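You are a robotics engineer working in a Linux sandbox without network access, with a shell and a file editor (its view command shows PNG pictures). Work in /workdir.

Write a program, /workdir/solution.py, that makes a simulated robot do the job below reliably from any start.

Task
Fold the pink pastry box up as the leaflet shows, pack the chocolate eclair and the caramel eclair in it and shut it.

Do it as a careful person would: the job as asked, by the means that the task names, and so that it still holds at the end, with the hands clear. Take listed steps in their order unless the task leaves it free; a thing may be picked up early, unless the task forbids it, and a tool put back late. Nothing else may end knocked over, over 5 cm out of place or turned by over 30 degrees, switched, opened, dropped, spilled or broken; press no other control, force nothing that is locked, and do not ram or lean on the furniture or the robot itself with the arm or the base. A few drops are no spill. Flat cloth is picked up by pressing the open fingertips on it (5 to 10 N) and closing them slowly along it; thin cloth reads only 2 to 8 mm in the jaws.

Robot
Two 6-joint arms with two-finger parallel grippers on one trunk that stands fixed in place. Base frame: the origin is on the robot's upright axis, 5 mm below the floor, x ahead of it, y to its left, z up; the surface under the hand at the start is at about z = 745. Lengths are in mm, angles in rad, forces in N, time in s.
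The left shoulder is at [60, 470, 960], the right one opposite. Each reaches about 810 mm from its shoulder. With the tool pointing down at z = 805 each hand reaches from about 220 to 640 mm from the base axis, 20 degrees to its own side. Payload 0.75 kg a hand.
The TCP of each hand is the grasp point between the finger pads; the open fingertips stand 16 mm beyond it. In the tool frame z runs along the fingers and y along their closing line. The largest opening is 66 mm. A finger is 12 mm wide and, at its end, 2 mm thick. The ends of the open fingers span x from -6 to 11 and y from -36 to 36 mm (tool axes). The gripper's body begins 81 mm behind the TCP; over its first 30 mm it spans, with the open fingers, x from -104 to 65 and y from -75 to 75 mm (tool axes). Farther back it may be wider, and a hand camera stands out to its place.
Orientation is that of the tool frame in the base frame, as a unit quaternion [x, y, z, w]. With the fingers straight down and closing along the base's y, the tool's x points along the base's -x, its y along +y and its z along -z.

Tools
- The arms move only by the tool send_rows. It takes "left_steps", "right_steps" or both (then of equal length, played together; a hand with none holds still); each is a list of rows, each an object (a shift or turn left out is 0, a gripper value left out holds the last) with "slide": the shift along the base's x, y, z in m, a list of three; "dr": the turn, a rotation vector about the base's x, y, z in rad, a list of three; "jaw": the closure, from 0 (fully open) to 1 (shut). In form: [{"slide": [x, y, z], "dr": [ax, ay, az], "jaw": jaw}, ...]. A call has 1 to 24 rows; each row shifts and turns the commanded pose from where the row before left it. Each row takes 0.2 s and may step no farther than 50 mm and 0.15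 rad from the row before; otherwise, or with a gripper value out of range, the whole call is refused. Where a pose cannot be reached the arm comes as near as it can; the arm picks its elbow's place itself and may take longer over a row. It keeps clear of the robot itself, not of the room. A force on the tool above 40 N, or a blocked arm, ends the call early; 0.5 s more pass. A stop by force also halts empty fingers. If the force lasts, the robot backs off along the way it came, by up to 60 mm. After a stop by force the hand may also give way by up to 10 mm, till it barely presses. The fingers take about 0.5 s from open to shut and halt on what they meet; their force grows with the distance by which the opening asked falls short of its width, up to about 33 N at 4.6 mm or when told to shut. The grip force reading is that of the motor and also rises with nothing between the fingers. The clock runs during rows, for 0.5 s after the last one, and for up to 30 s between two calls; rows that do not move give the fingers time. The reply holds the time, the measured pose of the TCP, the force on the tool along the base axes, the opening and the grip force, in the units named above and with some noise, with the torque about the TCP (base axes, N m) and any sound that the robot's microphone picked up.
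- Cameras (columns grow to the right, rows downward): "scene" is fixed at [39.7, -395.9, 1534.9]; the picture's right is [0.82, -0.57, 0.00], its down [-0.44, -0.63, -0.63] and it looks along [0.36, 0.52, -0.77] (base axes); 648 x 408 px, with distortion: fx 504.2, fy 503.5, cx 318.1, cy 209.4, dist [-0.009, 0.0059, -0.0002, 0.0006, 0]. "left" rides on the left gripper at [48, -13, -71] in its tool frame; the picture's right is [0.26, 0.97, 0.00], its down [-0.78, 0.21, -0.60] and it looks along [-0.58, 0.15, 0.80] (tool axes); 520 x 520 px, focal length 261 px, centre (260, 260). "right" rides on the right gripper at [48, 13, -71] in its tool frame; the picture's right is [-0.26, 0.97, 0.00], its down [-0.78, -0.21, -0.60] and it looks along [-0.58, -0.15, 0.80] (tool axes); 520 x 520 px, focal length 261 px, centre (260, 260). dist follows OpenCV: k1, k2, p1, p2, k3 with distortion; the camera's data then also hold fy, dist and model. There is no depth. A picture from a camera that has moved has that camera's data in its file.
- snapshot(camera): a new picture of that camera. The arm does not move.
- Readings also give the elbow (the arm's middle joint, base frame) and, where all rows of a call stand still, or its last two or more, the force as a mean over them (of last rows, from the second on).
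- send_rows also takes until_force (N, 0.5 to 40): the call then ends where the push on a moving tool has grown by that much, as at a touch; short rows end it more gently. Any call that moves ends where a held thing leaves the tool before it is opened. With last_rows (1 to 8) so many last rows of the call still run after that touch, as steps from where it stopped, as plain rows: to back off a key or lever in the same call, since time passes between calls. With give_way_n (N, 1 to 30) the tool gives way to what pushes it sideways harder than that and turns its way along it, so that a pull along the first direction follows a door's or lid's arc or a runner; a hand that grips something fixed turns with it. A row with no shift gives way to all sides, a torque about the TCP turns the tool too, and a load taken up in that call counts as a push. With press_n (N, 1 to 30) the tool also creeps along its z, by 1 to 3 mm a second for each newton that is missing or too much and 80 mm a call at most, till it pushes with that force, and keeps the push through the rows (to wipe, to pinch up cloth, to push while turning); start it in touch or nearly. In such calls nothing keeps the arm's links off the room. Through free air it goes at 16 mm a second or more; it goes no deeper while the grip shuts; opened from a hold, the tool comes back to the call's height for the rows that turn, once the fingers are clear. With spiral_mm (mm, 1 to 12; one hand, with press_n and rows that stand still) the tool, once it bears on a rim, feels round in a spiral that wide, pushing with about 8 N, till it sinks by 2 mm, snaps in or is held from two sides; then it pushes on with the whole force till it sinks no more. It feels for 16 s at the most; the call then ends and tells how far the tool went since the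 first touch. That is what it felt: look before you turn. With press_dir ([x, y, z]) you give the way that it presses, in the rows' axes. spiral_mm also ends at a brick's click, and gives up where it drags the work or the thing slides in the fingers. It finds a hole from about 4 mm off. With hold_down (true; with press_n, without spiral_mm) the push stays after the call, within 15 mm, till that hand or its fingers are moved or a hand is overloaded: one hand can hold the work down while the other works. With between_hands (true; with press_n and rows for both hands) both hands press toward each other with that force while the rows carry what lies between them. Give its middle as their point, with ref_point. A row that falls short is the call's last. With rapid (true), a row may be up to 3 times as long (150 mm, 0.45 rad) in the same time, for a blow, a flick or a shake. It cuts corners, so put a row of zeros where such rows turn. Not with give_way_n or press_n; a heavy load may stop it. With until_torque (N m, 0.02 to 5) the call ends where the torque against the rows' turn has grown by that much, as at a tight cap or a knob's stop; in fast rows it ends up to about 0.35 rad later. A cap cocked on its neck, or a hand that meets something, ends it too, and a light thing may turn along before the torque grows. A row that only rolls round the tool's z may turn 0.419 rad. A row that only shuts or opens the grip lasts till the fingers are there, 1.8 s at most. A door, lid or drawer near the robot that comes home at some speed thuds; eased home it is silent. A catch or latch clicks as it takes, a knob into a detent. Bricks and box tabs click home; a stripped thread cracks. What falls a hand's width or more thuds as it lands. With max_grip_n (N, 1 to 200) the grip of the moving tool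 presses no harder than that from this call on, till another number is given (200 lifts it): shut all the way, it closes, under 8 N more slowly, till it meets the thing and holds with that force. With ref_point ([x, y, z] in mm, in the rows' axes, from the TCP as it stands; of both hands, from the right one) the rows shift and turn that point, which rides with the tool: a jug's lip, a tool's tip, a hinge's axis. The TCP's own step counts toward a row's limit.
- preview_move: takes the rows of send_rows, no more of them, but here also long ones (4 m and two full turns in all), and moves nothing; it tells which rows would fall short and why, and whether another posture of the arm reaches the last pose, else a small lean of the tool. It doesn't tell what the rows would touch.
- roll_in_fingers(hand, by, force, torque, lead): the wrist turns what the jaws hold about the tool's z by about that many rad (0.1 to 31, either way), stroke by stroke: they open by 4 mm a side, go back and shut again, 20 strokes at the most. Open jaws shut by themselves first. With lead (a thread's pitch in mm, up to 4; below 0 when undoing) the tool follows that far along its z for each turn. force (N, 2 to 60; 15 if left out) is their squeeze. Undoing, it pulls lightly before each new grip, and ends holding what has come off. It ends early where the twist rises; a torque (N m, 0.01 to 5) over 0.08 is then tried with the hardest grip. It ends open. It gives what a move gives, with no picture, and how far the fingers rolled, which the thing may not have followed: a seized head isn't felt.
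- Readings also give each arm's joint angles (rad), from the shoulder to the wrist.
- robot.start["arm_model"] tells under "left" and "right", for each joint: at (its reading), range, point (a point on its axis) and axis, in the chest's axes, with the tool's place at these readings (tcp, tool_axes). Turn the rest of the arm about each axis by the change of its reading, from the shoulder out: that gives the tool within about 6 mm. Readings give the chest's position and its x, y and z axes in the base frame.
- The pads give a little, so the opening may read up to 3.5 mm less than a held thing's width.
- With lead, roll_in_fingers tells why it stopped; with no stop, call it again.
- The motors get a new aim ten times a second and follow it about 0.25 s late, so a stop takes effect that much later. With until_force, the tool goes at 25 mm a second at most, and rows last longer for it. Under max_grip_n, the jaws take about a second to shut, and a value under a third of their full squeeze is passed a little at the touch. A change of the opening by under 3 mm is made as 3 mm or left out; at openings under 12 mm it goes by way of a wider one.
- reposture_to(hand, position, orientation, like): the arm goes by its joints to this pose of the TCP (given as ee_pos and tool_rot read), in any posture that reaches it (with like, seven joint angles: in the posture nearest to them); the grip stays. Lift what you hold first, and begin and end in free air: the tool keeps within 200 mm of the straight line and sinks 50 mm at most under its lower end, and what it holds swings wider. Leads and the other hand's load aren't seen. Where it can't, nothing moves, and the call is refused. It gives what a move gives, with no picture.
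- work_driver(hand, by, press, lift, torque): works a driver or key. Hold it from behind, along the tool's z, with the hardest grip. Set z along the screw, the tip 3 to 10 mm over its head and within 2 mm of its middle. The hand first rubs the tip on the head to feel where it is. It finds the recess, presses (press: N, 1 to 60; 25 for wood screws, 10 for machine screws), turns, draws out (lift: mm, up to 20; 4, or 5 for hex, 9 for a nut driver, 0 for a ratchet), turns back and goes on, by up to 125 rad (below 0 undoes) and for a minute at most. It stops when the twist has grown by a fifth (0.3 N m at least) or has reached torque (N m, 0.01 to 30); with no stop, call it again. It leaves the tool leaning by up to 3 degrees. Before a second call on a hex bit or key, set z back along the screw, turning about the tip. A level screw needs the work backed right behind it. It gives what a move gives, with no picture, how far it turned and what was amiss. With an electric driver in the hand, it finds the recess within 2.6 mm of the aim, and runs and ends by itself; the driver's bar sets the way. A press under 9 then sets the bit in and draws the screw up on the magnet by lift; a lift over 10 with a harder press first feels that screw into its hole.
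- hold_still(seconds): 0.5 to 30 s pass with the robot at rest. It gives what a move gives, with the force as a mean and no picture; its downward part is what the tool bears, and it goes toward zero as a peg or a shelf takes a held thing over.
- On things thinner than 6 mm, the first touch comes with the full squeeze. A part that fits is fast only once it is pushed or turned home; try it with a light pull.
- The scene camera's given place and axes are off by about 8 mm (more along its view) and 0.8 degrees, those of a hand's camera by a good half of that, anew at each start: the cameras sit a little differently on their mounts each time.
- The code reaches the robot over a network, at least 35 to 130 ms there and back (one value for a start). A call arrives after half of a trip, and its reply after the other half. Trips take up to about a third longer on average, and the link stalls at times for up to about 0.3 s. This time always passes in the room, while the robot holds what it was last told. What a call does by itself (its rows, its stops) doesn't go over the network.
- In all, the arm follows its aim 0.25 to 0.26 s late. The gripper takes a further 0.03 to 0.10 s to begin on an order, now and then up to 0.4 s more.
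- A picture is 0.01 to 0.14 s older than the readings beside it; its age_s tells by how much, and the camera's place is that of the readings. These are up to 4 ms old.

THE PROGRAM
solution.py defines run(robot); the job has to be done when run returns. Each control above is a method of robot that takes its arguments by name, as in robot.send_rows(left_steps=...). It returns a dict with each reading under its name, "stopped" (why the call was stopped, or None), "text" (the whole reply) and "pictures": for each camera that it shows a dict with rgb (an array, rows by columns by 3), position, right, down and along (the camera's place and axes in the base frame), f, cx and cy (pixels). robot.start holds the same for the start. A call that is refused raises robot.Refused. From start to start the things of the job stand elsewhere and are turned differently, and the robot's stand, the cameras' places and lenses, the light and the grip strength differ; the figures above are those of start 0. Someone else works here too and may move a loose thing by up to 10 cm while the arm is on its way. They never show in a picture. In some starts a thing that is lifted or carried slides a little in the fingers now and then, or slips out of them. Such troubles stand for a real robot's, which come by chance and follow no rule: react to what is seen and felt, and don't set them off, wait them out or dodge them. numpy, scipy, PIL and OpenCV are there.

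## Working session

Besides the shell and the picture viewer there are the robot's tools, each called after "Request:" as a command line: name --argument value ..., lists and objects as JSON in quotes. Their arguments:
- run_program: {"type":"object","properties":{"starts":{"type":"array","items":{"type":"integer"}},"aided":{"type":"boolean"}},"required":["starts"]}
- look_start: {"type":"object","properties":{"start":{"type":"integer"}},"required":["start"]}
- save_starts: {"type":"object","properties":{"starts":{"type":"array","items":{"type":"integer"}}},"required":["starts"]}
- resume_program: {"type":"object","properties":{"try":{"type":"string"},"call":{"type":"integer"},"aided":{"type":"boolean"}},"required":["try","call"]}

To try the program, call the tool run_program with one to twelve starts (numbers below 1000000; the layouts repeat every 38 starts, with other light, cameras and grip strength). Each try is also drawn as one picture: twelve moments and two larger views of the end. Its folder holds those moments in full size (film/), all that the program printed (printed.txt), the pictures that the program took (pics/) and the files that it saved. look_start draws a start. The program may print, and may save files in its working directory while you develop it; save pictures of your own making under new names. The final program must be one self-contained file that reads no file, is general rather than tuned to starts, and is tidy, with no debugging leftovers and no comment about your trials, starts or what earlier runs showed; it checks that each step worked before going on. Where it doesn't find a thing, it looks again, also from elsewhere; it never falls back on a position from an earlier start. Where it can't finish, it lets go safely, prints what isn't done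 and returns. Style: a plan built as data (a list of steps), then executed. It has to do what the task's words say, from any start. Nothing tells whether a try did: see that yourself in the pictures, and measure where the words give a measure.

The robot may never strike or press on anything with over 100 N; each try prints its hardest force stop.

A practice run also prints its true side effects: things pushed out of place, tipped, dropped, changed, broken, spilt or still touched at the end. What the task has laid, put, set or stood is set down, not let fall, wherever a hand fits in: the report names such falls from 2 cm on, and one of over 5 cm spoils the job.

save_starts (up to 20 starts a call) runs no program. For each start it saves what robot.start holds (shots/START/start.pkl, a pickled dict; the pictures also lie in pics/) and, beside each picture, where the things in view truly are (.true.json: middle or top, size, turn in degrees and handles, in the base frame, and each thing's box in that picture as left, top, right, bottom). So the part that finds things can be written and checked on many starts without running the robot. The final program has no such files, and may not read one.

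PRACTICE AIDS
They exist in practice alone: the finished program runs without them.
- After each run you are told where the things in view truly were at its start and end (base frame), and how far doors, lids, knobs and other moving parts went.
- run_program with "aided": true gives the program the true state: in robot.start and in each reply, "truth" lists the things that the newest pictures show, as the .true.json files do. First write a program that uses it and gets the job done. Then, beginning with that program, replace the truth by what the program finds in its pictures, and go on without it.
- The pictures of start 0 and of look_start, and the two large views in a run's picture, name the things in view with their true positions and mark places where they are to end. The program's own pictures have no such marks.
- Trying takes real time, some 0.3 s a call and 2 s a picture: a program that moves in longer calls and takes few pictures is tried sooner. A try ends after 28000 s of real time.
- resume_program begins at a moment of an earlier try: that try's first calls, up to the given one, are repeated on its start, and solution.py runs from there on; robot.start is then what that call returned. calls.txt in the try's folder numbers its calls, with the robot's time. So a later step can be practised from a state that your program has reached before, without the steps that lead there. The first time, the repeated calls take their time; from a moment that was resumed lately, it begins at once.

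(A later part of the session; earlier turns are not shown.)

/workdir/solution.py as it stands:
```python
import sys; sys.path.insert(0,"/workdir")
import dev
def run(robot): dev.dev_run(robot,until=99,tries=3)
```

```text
truly, at the start (base frame, mm): pink pastry box middle [406.0, 127.0, 745.0], turned -123.0 degrees; chocolate eclair middle [344.0, -253.0, 760.0], turned 175.0 degrees; pink pastry box inside top [409.0, 125.0, 747.0], turned -123.0 degrees; caramel eclair middle [348.0, -177.0, 760.0], turned 179.0 degrees; pink pastry box front wall middle [339.0, 170.0, 745.0], turned to -0.0 degrees (shut 90.0, open 0.0); pink pastry box right front ear middle [285.0, 83.0, 745.0], turned to -0.0 degrees (shut 90.0, open 0.0); pink pastry box right outer wall middle [346.0, 34.0, 745.0], turned to -0.0 degrees (shut 90.0, open 0.0); pink pastry box right wall top middle [329.0, 8.0, 745.0], turned to -0.0 degrees (shut 90.0, open 0.0); pink pastry box left front ear middle [396.0, 255.0, 745.0], turned to -0.0 degrees (shut 90.0, open 0.0); pink pastry box right inner wall middle [313.0, -17.0, 745.0], turned to 0.0 degrees (shut 90.0, open 0.0); pink pastry box back wall middle [472.0, 84.0, 745.0], turned to -0.0 degrees (shut 90.0, open 0.0); pink pastry box right back ear middle [415.0, -1.0, 745.0], turned to 0.0 degrees (shut 90.0, open 0.0); pink pastry box left outer wall middle [466.0, 221.0, 745.0], turned to -0.0 degrees (shut 90.0, open 0.0); white eclair tray middle [346.0, -214.0, 748.0], turned 87.0 degrees; pink pastry box left wall top middle [482.0, 247.0, 745.0], turned to -0.0 degrees (shut 90.0, open 0.0); pink pastry box left back ear middle [526.0, 171.0, 745.0], turned to 0.0 degrees (shut 90.0, open 0.0)
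truly, at the end (base frame, mm): pink pastry box right wall top middle [375.0, -81.0, 801.0], turned to 79.6 degrees (shut 90.0, open 0.0); white eclair tray middle [346.0, -214.0, 748.0], turned 87.0 degrees; pink pastry box right outer wall middle [375.0, -84.0, 773.0], turned to 89.6 degrees (shut 90.0, open 0.0); pink pastry box right inner wall middle [376.0, -77.0, 775.0], turned to 99.6 degrees (shut 90.0, open 0.0); pink pastry box right lid wing middle [377.0, -69.0, 778.0], turned to 101.6 degrees (shut 90.0, open 0.0); pink pastry box left wall top middle [383.0, 79.0, 800.0], turned to 87.3 degrees (shut 90.0, open 0.0); pink pastry box lid middle [380.0, -1.0, 798.0], turned to 91.5 degrees (shut 90.0, open 0.0); pink pastry box front wall middle [328.0, 2.0, 772.0], turned to 89.3 degrees (shut 90.0, open 0.0); pink pastry box tuck flap middle [331.0, 1.0, 771.0], turned to 88.0 degrees (shut 90.0, open 0.0); pink pastry box left outer wall middle [384.0, 82.0, 773.0], turned to 89.5 degrees (shut 90.0, open 0.0); pink pastry box left inner wall middle [383.0, 75.0, 774.0], turned to 91.9 degrees (shut 90.0, open 0.0); pink pastry box left lid wing middle [384.0, 66.0, 778.0], turned to 103.3 degrees (shut 90.0, open 0.0); pink pastry box back wall middle [430.0, -4.0, 773.0], turned to 91.2 degrees (shut 90.0, open 0.0)
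truly, parts that move: pink pastry box front wall turns from 90 (shut) to 0 (open) degrees: -0 at the start, -0 to 89.8 on the way, 89.3 at the end; pink pastry box right front ear turns from 90 (shut) to 0 (open) degrees: -0 at the start, -11.7 to 156.9 on the way, 89.4 at the end; pink pastry box right outer wall turns from 90 (shut) to 0 (open) degrees: -0 at the start, -0.1 to 90.5 on the way, 89.6 at the end; pink pastry box right wall top turns from 90 (shut) to 0 (open) degrees: -0 at the start, -0 to 87.4 on the way, 79.6 at the end; pink pastry box left front ear turns from 90 (shut) to 0 (open) degrees: -0 at the start, -0.6 to 153.2 on the way, 89.4 at the end; pink pastry box right inner wall turns from 90 (shut) to 0 (open) degrees: 0 at the start, 0 to 109.3 on the way, 99.6 at the end; pink pastry box back wall turns from 90 (shut) to 0 (open) degrees: -0 at the start, -0.1 to 150 on the way, 91.2 at the end; pink pastry box right back ear turns from 90 (shut) to 0 (open) degrees: 0 at the start, -34.3 to 145.5 on the way, 89.4 at the end

start 204: the program ran to its end; ended at 933 s after 505 calls; force stops 0; side effects: none; picture: runs/067_start204/film.png
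truly, at the start (base frame, mm): pink pastry box middle [385.0, 98.0, 749.0], turned -72.0 degrees; chocolate eclair middle [413.0, -218.0, 765.0], turned -101.0 degrees; pink pastry box inside top [389.0, 99.0, 751.0], turned -72.0 degrees; caramel eclair middle [338.0, -207.0, 764.0], turned -97.0 degrees; white eclair tray middle [375.0, -212.0, 752.0], turned 171.0 degrees; pink pastry box right front ear middle [343.0, -23.0, 749.0], turned to -0.0 degrees (shut 90.0, open 0.0); pink pastry box right inner wall middle [439.0, -65.0, 749.0], turned to -0.0 degrees (shut 90.0, open 0.0); pink pastry box front wall middle [310.0, 74.0, 749.0], turned to 0.0 degrees (shut 90.0, open 0.0); pink pastry box right wall top middle [429.0, -37.0, 749.0], turned to -0.0 degrees (shut 90.0, open 0.0); pink pastry box right outer wall middle [420.0, -7.0, 749.0], turned to -0.0 degrees (shut 90.0, open 0.0); pink pastry box left front ear middle [279.0, 171.0, 749.0], turned to -0.0 degrees (shut 90.0, open 0.0); pink pastry box left outer wall middle [350.0, 204.0, 749.0], turned to -0.0 degrees (shut 90.0, open 0.0); pink pastry box back wall middle [460.0, 123.0, 749.0], turned to -0.0 degrees (shut 90.0, open 0.0); pink pastry box left wall top middle [341.0, 233.0, 749.0], turned to -0.0 degrees (shut 90.0, open 0.0); pink pastry box left back ear middle [427.0, 220.0, 749.0], turned to 0.0 degrees (shut 90.0, open 0.0); pink pastry box right back ear middle [491.0, 25.0, 749.0], turned to 0.0 degrees (shut 90.0, open 0.0)
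truly, at the end (base frame, mm): pink pastry box middle [381.0, -2.0, 749.0], turned -92.0 degrees; pink pastry box right wall top middle [378.0, -83.0, 805.0], turned to 84.1 degrees (shut 90.0, open 0.0); white eclair tray middle [375.0, -213.0, 752.0], turned 171.0 degrees; pink pastry box right outer wall middle [378.0, -86.0, 777.0], turned to 89.5 degrees (shut 90.0, open 0.0); pink pastry box right inner wall middle [378.0, -79.0, 778.0], turned to 95.1 degrees (shut 90.0, open 0.0); pink pastry box right lid wing middle [379.0, -70.0, 783.0], turned to 101.2 degrees (shut 90.0, open 0.0); pink pastry box lid middle [382.0, -2.0, 802.0], turned to 91.5 degrees (shut 90.0, open 0.0); pink pastry box left wall top middle [384.0, 78.0, 805.0], turned to 86.1 degrees (shut 90.0, open 0.0); pink pastry box front wall middle [329.0, 0.0, 777.0], turned to 89.3 degrees (shut 90.0, open 0.0); pink pastry box tuck flap middle [332.0, -1.0, 776.0], turned to 88.0 degrees (shut 90.0, open 0.0); pink pastry box left outer wall middle [384.0, 81.0, 777.0], turned to 89.5 degrees (shut 90.0, open 0.0); pink pastry box left inner wall middle [384.0, 74.0, 778.0], turned to 93.2 degrees (shut 90.0, open 0.0); pink pastry box left lid wing middle [384.0, 65.0, 783.0], turned to 103.3 degrees (shut 90.0, open 0.0); pink pastry box back wall middle [432.0, -4.0, 777.0], turned to 91.2 degrees (shut 90.0, open 0.0)
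truly, parts that move: pink pastry box right front ear turns from 90 (shut) to 0 (open) degrees: -0 at the start, -11.4 to 157.8 on the way, 89.4 at the end; pink pastry box right inner wall turns from 90 (shut) to 0 (open) degrees: -0 at the start, -0 to 109.6 on the way, 95.1 at the end; pink pastry box front wall turns from 90 (shut) to 0 (open) degrees: 0 at the start, 0 to 90.2 on the way, 89.3 at the end; pink pastry box right wall top turns from 90 (shut) to 0 (open) degrees: -0 at the start, -0 to 87.8 on the way, 84.1 at the end; pink pastry box right outer wall turns from 90 (shut) to 0 (open) degrees: -0 at the start, -0 to 90.5 on the way, 89.5 at the end; pink pastry box left front ear turns from 90 (shut) to 0 (open) degrees: -0 at the start, -0 to 154 on the way, 89.4 at the end; pink pastry box left outer wall turns from 90 (shut) to 0 (open) degrees: -0 at the start, -0 to 90.5 on the way, 89.5 at the end; pink pastry box back wall turns from 90 (shut) to 0 (open) degrees: -0 at the start, -0 to 149.8 on the way, 91.2 at the end

start 205: the program ran to its end; ended at 984 s after 530 calls; force stops 0; side effects: none; picture: runs/067_start205/film.png
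truly, at the start (base frame, mm): pink pastry box middle [333.0, 149.0, 742.0], turned -66.0 degrees; chocolate eclair middle [581.0, -70.0, 757.0], turned 6.0 degrees; pink pastry box inside top [336.0, 151.0, 744.0], turned -66.0 degrees; caramel eclair middle [591.0, -145.0, 757.0], turned 10.0 degrees; pink pastry box right inner wall middle [403.0, -8.0, 742.0], turned to -0.0 degrees (shut 90.0, open 0.0); pink pastry box right front ear middle [303.0, 24.0, 742.0], turned to -0.0 degrees (shut 90.0, open 0.0); pink pastry box right wall top middle [390.0, 19.0, 742.0], turned to -0.0 degrees (shut 90.0, open 0.0); pink pastry box front wall middle [261.0, 117.0, 742.0], turned to 0.0 degrees (shut 90.0, open 0.0); pink pastry box right outer wall middle [378.0, 48.0, 742.0], turned to -0.0 degrees (shut 90.0, open 0.0); pink pastry box back wall middle [405.0, 181.0, 742.0], turned to -0.0 degrees (shut 90.0, open 0.0); pink pastry box left outer wall middle [287.0, 250.0, 742.0], turned to -0.0 degrees (shut 90.0, open 0.0); pink pastry box left front ear middle [220.0, 211.0, 742.0], turned to -0.0 degrees (shut 90.0, open 0.0); pink pastry box left back ear middle [362.0, 274.0, 742.0], turned to 0.0 degrees (shut 90.0, open 0.0); pink pastry box left wall top middle [275.0, 279.0, 742.0], turned to -0.0 degrees (shut 90.0, open 0.0); pink pastry box right back ear middle [445.0, 87.0, 742.0], turned to 0.0 degrees (shut 90.0, open 0.0); pink pastry box left inner wall middle [263.0, 306.0, 742.0], turned to -0.0 degrees (shut 90.0, open 0.0)
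truly, at the end (base frame, mm): pink pastry box right wall top middle [385.0, -83.0, 798.0], turned to 81.2 degrees (shut 90.0, open 0.0); pink pastry box right outer wall middle [385.0, -87.0, 770.0], turned to 89.6 degrees (shut 90.0, open 0.0); pink pastry box right inner wall middle [385.0, -80.0, 771.0], turned to 98.0 degrees (shut 90.0, open 0.0); pink pastry box right lid wing middle [385.0, -71.0, 775.0], turned to 101.1 degrees (shut 90.0, open 0.0); pink pastry box lid middle [385.0, -3.0, 795.0], turned to 91.5 degrees (shut 90.0, open 0.0); pink pastry box left wall top middle [383.0, 77.0, 797.0], turned to 94.0 degrees (shut 90.0, open 0.0); pink pastry box front wall middle [332.0, -4.0, 769.0], turned to 89.3 degrees (shut 90.0, open 0.0); pink pastry box tuck flap middle [335.0, -4.0, 768.0], turned to 88.0 degrees (shut 90.0, open 0.0); pink pastry box left outer wall middle [383.0, 80.0, 770.0], turned to 89.5 degrees (shut 90.0, open 0.0); pink pastry box left inner wall middle [384.0, 73.0, 770.0], turned to 85.2 degrees (shut 90.0, open 0.0); pink pastry box left lid wing middle [384.0, 64.0, 775.0], turned to 103.3 degrees (shut 90.0, open 0.0); pink pastry box back wall middle [435.0, -3.0, 770.0], turned to 91.2 degrees (shut 90.0, open 0.0); white eclair tray middle [585.0, -108.0, 745.0], turned -84.0 degrees; leaflet middle [707.0, 269.0, 873.0], turned -65.0 degrees
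truly, parts that move: pink pastry box right inner wall turns from 90 (shut) to 0 (open) degrees: -0 at the start, -0 to 108 on the way, 98 at the end; pink pastry box right front ear turns from 90 (shut) to 0 (open) degrees: -0 at the start, -7.5 to 161.2 on the way, 89.4 at the end; pink pastry box right wall top turns from 90 (shut) to 0 (open) degrees: -0 at the start, -0 to 98.4 on the way, 81.2 at the end; pink pastry box front wall turns from 90 (shut) to 0 (open) degrees: 0 at the start, 0 to 89.9 on the way, 89.3 at the end; pink pastry box right outer wall turns from 90 (shut) to 0 (open) degrees: -0 at the start, -0 to 90.5 on the way, 89.6 at the end; pink pastry box back wall turns from 90 (shut) to 0 (open) degrees: -0 at the start, -0 to 148.9 on the way, 91.2 at the end; pink pastry box left outer wall turns from 90 (shut) to 0 (open) degrees: -0 at the start, -0 to 90.6 on the way, 89.5 at the end; pink pastry box left front ear turns from 90 (shut) to 0 (open) degrees: -0 at the start, -0 to 160.4 on the way, 89.4 at the end

start 206: the program ran to its end; ended at 966 s after 536 calls; force stops 0; side effects: none; picture: runs/067_start206/film.png
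truly, at the start (base frame, mm): pink pastry box middle [322.0, 110.0, 735.0], turned -81.0 degrees; chocolate eclair middle [480.0, -167.0, 750.0], turned 134.0 degrees; pink pastry box inside top [326.0, 111.0, 736.0], turned -81.0 degrees; caramel eclair middle [532.0, -112.0, 750.0], turned 138.0 degrees; pink pastry box right inner wall middle [350.0, -59.0, 735.0], turned to -0.0 degrees (shut 90.0, open 0.0); white eclair tray middle [506.0, -139.0, 737.0], turned 46.0 degrees; pink pastry box right wall top middle [345.0, -30.0, 735.0], turned to -0.0 degrees (shut 90.0, open 0.0); pink pastry box right outer wall middle [340.0, 1.0, 735.0], turned to -0.0 degrees (shut 90.0, open 0.0); pink pastry box right back ear middle [415.0, 22.0, 735.0], turned to 0.0 degrees (shut 90.0, open 0.0); pink pastry box left outer wall middle [304.0, 220.0, 735.0], turned to -0.0 degrees (shut 90.0, open 0.0); pink pastry box right front ear middle [262.0, -3.0, 735.0], turned to -0.0 degrees (shut 90.0, open 0.0); pink pastry box left wall top middle [299.0, 250.0, 735.0], turned to -0.0 degrees (shut 90.0, open 0.0); pink pastry box left back ear middle [382.0, 224.0, 735.0], turned to 0.0 degrees (shut 90.0, open 0.0); pink pastry box left front ear middle [229.0, 199.0, 735.0], turned to -0.0 degrees (shut 90.0, open 0.0); pink pastry box back wall middle [400.0, 123.0, 735.0], turned to -0.0 degrees (shut 90.0, open 0.0); pink pastry box front wall middle [244.0, 98.0, 735.0], turned to 0.0 degrees (shut 90.0, open 0.0)
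truly, at the end (base frame, mm): pink pastry box right wall top middle [379.0, -44.0, 790.0], turned to 85.1 degrees (shut 90.0, open 0.0); pink pastry box left wall top middle [383.0, 117.0, 790.0], turned to 87.0 degrees (shut 90.0, open 0.0); pink pastry box right outer wall middle [379.0, -47.0, 763.0], turned to 89.5 degrees (shut 90.0, open 0.0); pink pastry box left outer wall middle [384.0, 120.0, 763.0], turned to 89.5 degrees (shut 90.0, open 0.0); pink pastry box right inner wall middle [379.0, -40.0, 764.0], turned to 94.1 degrees (shut 90.0, open 0.0); pink pastry box right lid wing middle [380.0, -32.0, 768.0], turned to 100.9 degrees (shut 90.0, open 0.0); pink pastry box left lid wing middle [384.0, 104.0, 768.0], turned to 103.2 degrees (shut 90.0, open 0.0); white eclair tray middle [509.0, -139.0, 737.0], turned 47.0 degrees; pink pastry box lid middle [382.0, 36.0, 788.0], turned to 91.5 degrees (shut 90.0, open 0.0); pink pastry box front wall middle [329.0, 38.0, 762.0], turned to 89.3 degrees (shut 90.0, open 0.0); pink pastry box tuck flap middle [332.0, 38.0, 761.0], turned to 88.0 degrees (shut 90.0, open 0.0); pink pastry box back wall middle [432.0, 35.0, 762.0], turned to 91.1 degrees (shut 90.0, open 0.0)
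truly, parts that move: pink pastry box right inner wall turns from 90 (shut) to 0 (open) degrees: -0 at the start, -0 to 108 on the way, 94.1 at the end; pink pastry box right wall top turns from 90 (shut) to 0 (open) degrees: -0 at the start, -0 to 96.9 on the way, 85.1 at the end; pink pastry box right outer wall turns from 90 (shut) to 0 (open) degrees: -0 at the start, -0 to 90.5 on the way, 89.5 at the end; pink pastry box right back ear turns from 90 (shut) to 0 (open) degrees: 0 at the start, -33.8 to 153.6 on the way, 89.4 at the end; pink pastry box left outer wall turns from 90 (shut) to 0 (open) degrees: -0 at the start, -0 to 90.5 on the way, 89.5 at the end; pink pastry box right front ear turns from 90 (shut) to 0 (open) degrees: -0 at the start, -6.9 to 158.4 on the way, 89.4 at the end; pink pastry box left wall top turns from 90 (shut) to 0 (open) degrees: -0 at the start, -0 to 95.3 on the way, 87 at the end; pink pastry box left back ear turns from 90 (shut) to 0 (open) degrees: 0 at the start, -33.8 to 148.2 on the way, 89.4 at the end
```

```bash
cd /workdir && cat > res.sh <<'EOF'
#!/bin/sh
for d in runs/$1_start*; do echo "# ${d#runs/} $(grep -cE 'BAD' $d/out.txt) BAD; $(grep -E 'FAIL|DONE' $d/out.txt | sed -E 's/(DONE t[0-9]+).*/\1/' | cut -c1-170 | tr '\n' ' ')"; done
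grep -hE "^#" runs/$1_start*/out.txt | sed -E 's/^#[0-9]+ //; s/row [0-9]+//; s/[0-9.]+ (mm|N)/X/g' | cut -c1-150 | sort | uniq -c | sort -rn | head -12
EOF
chmod +x res.sh; ./res.sh 067
```

```text
# 067_start194 2 BAD; DONE t1027 
# 067_start195 0 BAD; DONE t941 
# 067_start196 0 BAD; DONE t1001 
# 067_start198 0 BAD; DONE t907 
# 067_start199 0 BAD; DONE t985 
# 067_start200 4 BAD; DONE t999 
# 067_start201 0 BAD; DONE t998 
# 067_start202 0 BAD; DONE t1027 
# 067_start203 0 BAD; DONE t962 
# 067_start204 0 BAD; DONE t933 
# 067_start205 0 BAD; DONE t984 
# 067_start206 3 BAD; DONE t966 
     19 fold_side:284 tuck_side:258 push_tab:241 heard : click
      6 raise_front:126 stopped : stopped in  (left hand): the held thing left the tool; the commanded pose is now the measured one
      4 fold_side:284 tuck_side:258 push_tab:242 heard : click
      3 fold_wing:321 present_lid:312 bring:165 hold_front:100 left hand out of reach, approached as far as the arm can :  (row 1: the arm would meet the robo
      2 fold_wing:321 present_lid:312 bring:165 hold_front:104 left hand out of reach, approached as far as the arm can :  (row 1: the arm would meet the robo
      1 swing_lid:383 lower_lid:367 stopped : stopped in  (right hand): the held thing left the tool; the commanded pose is now the measured one
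      1 survey:110 stand_by:99 travel:62 travel:256 right hand out of reach, approached as far as the arm can :  (row 10: the arm can't take that pose from th
      1 survey:110 stand_by:99 travel:62 travel:256 left hand out of reach, approached as far as the arm can :  (row 10: the arm can't take that pose from thi
      1 raise_front:120 pin_down:88 reach:57 travel:62 travel:256 right hand out of reach, approached as far as the arm can :  (row 18: the arm can't take tha
      1 pack:129 carry_over:106 pick_up:85 hover:68 place_box_for:50 bring:166 carry:159 left hand out of reach, approached as far as the arm can :  (row 17: 
      1 fold_wing:321 present_lid:312 bring:165 hold_front:103 left hand out of reach, approached as far as the arm can :  (row 1: the arm would meet the robo
      1 fold_wing:321 present_lid:312 bring:165 hold_front:100 left hand out of reach, approached as far as the arm can :  (row 4: the arm would meet the robo
```

```bash
cd /workdir && ls && wc -l src/*.py && cat stub.sh
```

```text
__pycache__
a0.txt
a1.txt
arr.py
arr2.py
cal.pkl
calls.py
dev.py
dev0.py
dry.py
ed.py
f1.txt
f2.txt
fake.py
feas.py
film.py
fing.pkl
fing.py
flat.pkl
flat.py
flat2.py
g1.pkl
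g3.pkl
gl.py
gl2.py
hook.py
ideal.py
ids.pkl
jq.py
last.sh
lay.py
lg.sh
mc.py
mkcal.py
mont.py
old
ov.py
pics
prims.py
rect.py
res.sh
runs
shots
solution.py
src
start0
stub.sh
sumr.sh
sweep.py
t1.py
t2.py
t3.py
t4.py
top.py
trayset.pkl
trayset.py
trk.py
v
   240 src/a_kin.py
    57 src/b_shape.py
    58 src/b_tbox.py
   257 src/c_rig.py
   265 src/d_see.py
   109 src/e_things.py
   236 src/f_bench.py
   190 src/g_hands.py
   205 src/h_arrange.py
   407 src/i_fold.py
   131 src/j_pack.py
    62 src/k_plan.py
  2217 total
#!/bin/sh
# usage: stub.sh "until=5, tries=2"
printf 'import sys; sys.path.insert(0,"/workdir")\nimport dev\ndef run(robot): dev.dev_run(robot,%s)\n' "$1" > /workdir/solution.py
```

```bash
cd /workdir && cat src/k_plan.py && cat src/j_pack.py
```

```text
# ---------------------------------------------------------------- the plan

Step = namedtuple("Step", "name action arguments", defaults=((),))
ATTEMPTS = 3
PLAN = [
    Step("find the flat box", Packer.find_blank),
    Step("calibrate the arms on it", Packer.survey, (VANTAGES[0],)),
    Step("find the tray and the free part of the table", Packer.map_table),
    Step("make room between the arms", Packer.make_room),
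    Step("slide the flat box between the arms", Packer.slide_blank),
    Step("calibrate the arms there", Packer.survey, (VANTAGES[1],)),
    Step("fold up the back wall", Packer.raise_back),
    Step("fold up the front wall", Packer.raise_front),
    Step("fold in the right back ear", Packer.fold_ear, (RIGHT, "back")),
    Step("fold in the right front ear", Packer.fold_ear, (RIGHT, "front")),
    Step("fold in the left front ear", Packer.fold_ear, (LEFT, "front")),
    Step("fold in the left back ear", Packer.fold_ear, (LEFT, "back")),
    Step("set the back wall upright", Packer.straighten_back, (LEFT,)),
    Step("fold and lock the left side", Packer.fold_side, (LEFT,)),
    Step("fold and lock the right side", Packer.fold_side, (RIGHT,)),
    Step("pack the chocolate eclair", Packer.pack, ("chocolate",)),
    Step("pack the caramel eclair", Packer.pack, ("caramel",)),
    Step("fold the lid's left wing", Packer.fold_wing, (LEFT,)),
    Step("fold the lid's right wing", Packer.fold_wing, (RIGHT,)),
    Step("fold the tuck flap", Packer.fold_flap),
    Step("lower the lid", Packer.swing_lid),
    Step("press the lid shut", Packer.press_lid),
    Step("put the tray back", Packer.return_tray),
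    Step("take the hands away", Packer.withdraw),
]


def attempt(packer, action, *arguments):
    """Runs an action, which checks its own result; gives what went wrong, or None."""
    try:
        action(packer, *arguments)
    except (Failure, packer.robot.Refused) as trouble:
        return trouble


def recover(packer):
    """Takes the hands off after a mishap and finds out how the box stands now."""
    packer.doubts = {name: max(doubt, 12) for name, doubt in packer.doubts.items()}
    surveyed = (Packer.release, Packer.glance, Packer.withdraw, Packer.find_box_again)
    for action in surveyed if packer.surveys else (Packer.withdraw, Packer.find_blank):
        attempt(packer, action)


def run(robot):
    packer = Packer(robot)
    for number, step in enumerate(PLAN):
        for _ in range(ATTEMPTS):
            trouble = attempt(packer, step.action, *step.arguments)
            if trouble is None:
                break
            print(f"Could not {step.name}: {trouble}.")
            recover(packer)
        else:
            print("Not done: " + "; ".join(step.name for step in PLAN[number:]) + ".")
            return


# ---------------------------------------------------------------- packing

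GENTLE = 4
GRIPS = [pose((0, 0, 9 - ECLAIR[2] / 2), rot_y(np.radians(tilt)) @ axes_from(-UP, (1, 0, 0))) for tilt in (12, 22, 0)]
Berth = namedtuple("Berth", "y lean above")
Berth.__doc__ = "Where an eclair lies across the floor, by how many degrees the hand leans away from the lid, and the height of release."
REAR, FORE = Berth(25, 20, 5), Berth(-13, 0, 4)
ON_FLOOR = (CARD + ECLAIR[2] / 2) * UP


class Packer(Folder):
    """Takes the eclairs from the tray to the box."""

    def laid(self, kind):
        """The pose in the box at which an eclair is let go: the first one at the rear, the second one beside it."""
        y, lean, above = REAR if kind == KINDS[0] or self.packed.get(KINDS[0], 0) < 0 else FORE
        return pose(ON_FLOOR + (0, y, above), rot((np.radians(lean), 0, 0)))

    def lies_in_box(self, kind):
        for anew in (False, True):
            self.look(RIGHT, LEFT, spread=8, anew=anew)
            found = find_eclair(self.view(RIGHT), kind, self.place @ pose(ON_FLOOR), 36)
            if found is not None and apart(found, self.place) < 60:
                self.packed[kind] = (inv(self.place) @ found)[1, 3]
                return True
        return False

    def choose_grip(self, kind, place, room=15):
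        """The fingertips' pose round an eclair and the same in the eclair's frame, with the box at a place; or None."""
        box = box_points(place, self.angles)
        for T in sorted((slid(self.eclairs[kind], 0, 0, turn) for turn in (0, np.pi)), key=lambda T: T[:3, 0] @ (T[:3, 3] - shoulder(RIGHT))):
            for grip in GRIPS:
                picks = [pose(up * UP) @ T @ grip for up in (0, 35, 70)]
                lays = [place @ self.laid(kind) @ pose(up * UP) @ grip for up in (0, 70)]
                if (all(self.can_reach(RIGHT, P, OPEN) for P in picks + lays)
                        and all(distance_to(hand_parts(RIGHT, P, OPEN), box).min() > room for P in picks)):
                    return picks[0], grip
        return None

    def place_box_for(self, kind):
        """Has the box stand where the hand gets round the eclair and into the box; best where that holds for both."""
        shifts = sorted(block(range(-40, 41, 20), range(-20, 141, 20)), key=np.linalg.norm)
        places = [slid(self.places["wings"], x, y, 0) for x, y in shifts]
        places = [place for place in places if apart(place, self.place) > 22 and self.misfit(STAGES["wings"], place) < 8]
        for kinds, room in ((list(self.eclairs), 25), ([kind], 25), ([kind], 16)):
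            for place in [self.place] + places:
                if all(self.choose_grip(k, place, room) for k in kinds):
                    return self.bring(place)
        raise Failure(f"the {kind} eclair is out of reach")

    def seek(self, kind):
        """Finds an eclair that has gone astray. The box is slid aside if need be, as the eclair may lean on it or lie behind it."""
        try:
            return self.locate_eclair(kind)
        except Failure:
            self.bring(slid(self.places["wings"], 0, min(self.place[1, 3] + 70, 160), 0))
            return self.locate_eclair(kind)

    def hover(self, kind):
        """Brings the open hand over an eclair, until a look from there shows it where it was expected; gives the grip."""
        for _ in range(6):
            if kind not in self.eclairs:
                self.eclairs[kind] = self.seek(kind)
            choice = self.choose_grip(kind, self.place)
            if self.holding[LEFT] or not choice:
                self.place_box_for(kind)
                continue
            self.travel(RIGHT, pose(60 * UP) @ choice[0], OPEN, [self.place @ self.laid(kind) @ pose(70 * UP) @ choice[1]])
            before, grip = choice[0] @ inv(choice[1]), choice[1]
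            found = self.eclairs[kind] = find_eclair(self.view(RIGHT, hide_box=True), kind, before, 50)
            if found is None:
                del self.eclairs[kind]
            elif apart(found, before) < 8 and found[:3, 0] @ before[:3, 0] > 0.99:
                return grip
        raise Failure(f"the {kind} eclair cannot be made out")

    def check_load(self, kind):
        if not 22 < self.rig.gap(RIGHT) < 42:
            self.rig.loads[RIGHT] = []
            raise Failure(f"the {kind} eclair is not in the fingers")

    def pick_up(self, kind):
        grip = self.hover(kind)
        T = self.eclairs.pop(kind) @ grip
        spacing = min((abs((inv(T) @ other)[1, 3]) for other in self.eclairs.values() if apart(T, other) < 80), default=OPEN)
        self.rig.trace({RIGHT: [Key(pose(35 * UP) @ T, np.clip(spacing, 44, 56)), Key(T)]}, 50)
        self.rig.grip(RIGHT, 0, GENTLE)
        self.rig.wait(0.6)
        self.rig.loads[RIGHT] = [Solid(apply(inv(grip), block(*np.outer(ECLAIR, (-0.5, 0.5)))))]
        self.rig.trace({RIGHT: [Key(pose(40 * UP) @ T)]})
        return T, grip

    def release_at(self, T, up):
        """Lowers what the right hand holds to a pose, opens a little and leaves by the same way."""
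        self.rig.trace({RIGHT: [Key(pose(20 * up) @ T)]}, 50)
        self.rig.trace({RIGHT: [Key(T)]}, 25)
        self.rig.grip(RIGHT, self.rig.gap(RIGHT) + 6, GENTLE)
        self.rig.loads[RIGHT] = []
        self.rig.wait(0.6)
        self.rig.trace({RIGHT: [Key(pose(70 * up) @ T)]}, 50)

    def carry_over(self, kind):
        """Takes an eclair from where it lies to its berth; it goes back if the way there fails."""
        source, grip = self.pick_up(kind)
        above = self.laid(kind) @ pose(70 * UP) @ grip
        try:
            self.check_load(kind)
            self.reach(RIGHT, above, 0)
            before = self.place
            self.glance()
            if apart(self.place, before) > 8:
                self.reach(RIGHT, above, 0)
            self.check_load(kind)
        except Failure:
            if self.rig.loads[RIGHT]:
                self.travel(RIGHT, pose(40 * UP) @ source, 0)
                self.release_at(source, UP)
            raise
        berth = self.place @ self.laid(kind)
        self.release_at(berth @ grip, berth[:3, 2])
        self.go(RIGHT, Key(pose((0, -15, 100)) @ grip))
        self.rig.grip(RIGHT, OPEN, 200)

    def pack(self, kind):
        """An eclair that has slipped out of the fingers is looked for in the box first."""
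        if kind in self.eclairs or not self.lies_in_box(kind):
            self.carry_over(kind)
            if not self.lies_in_box(kind):
                raise Failure(f"the {kind} eclair does not lie in the box")
```

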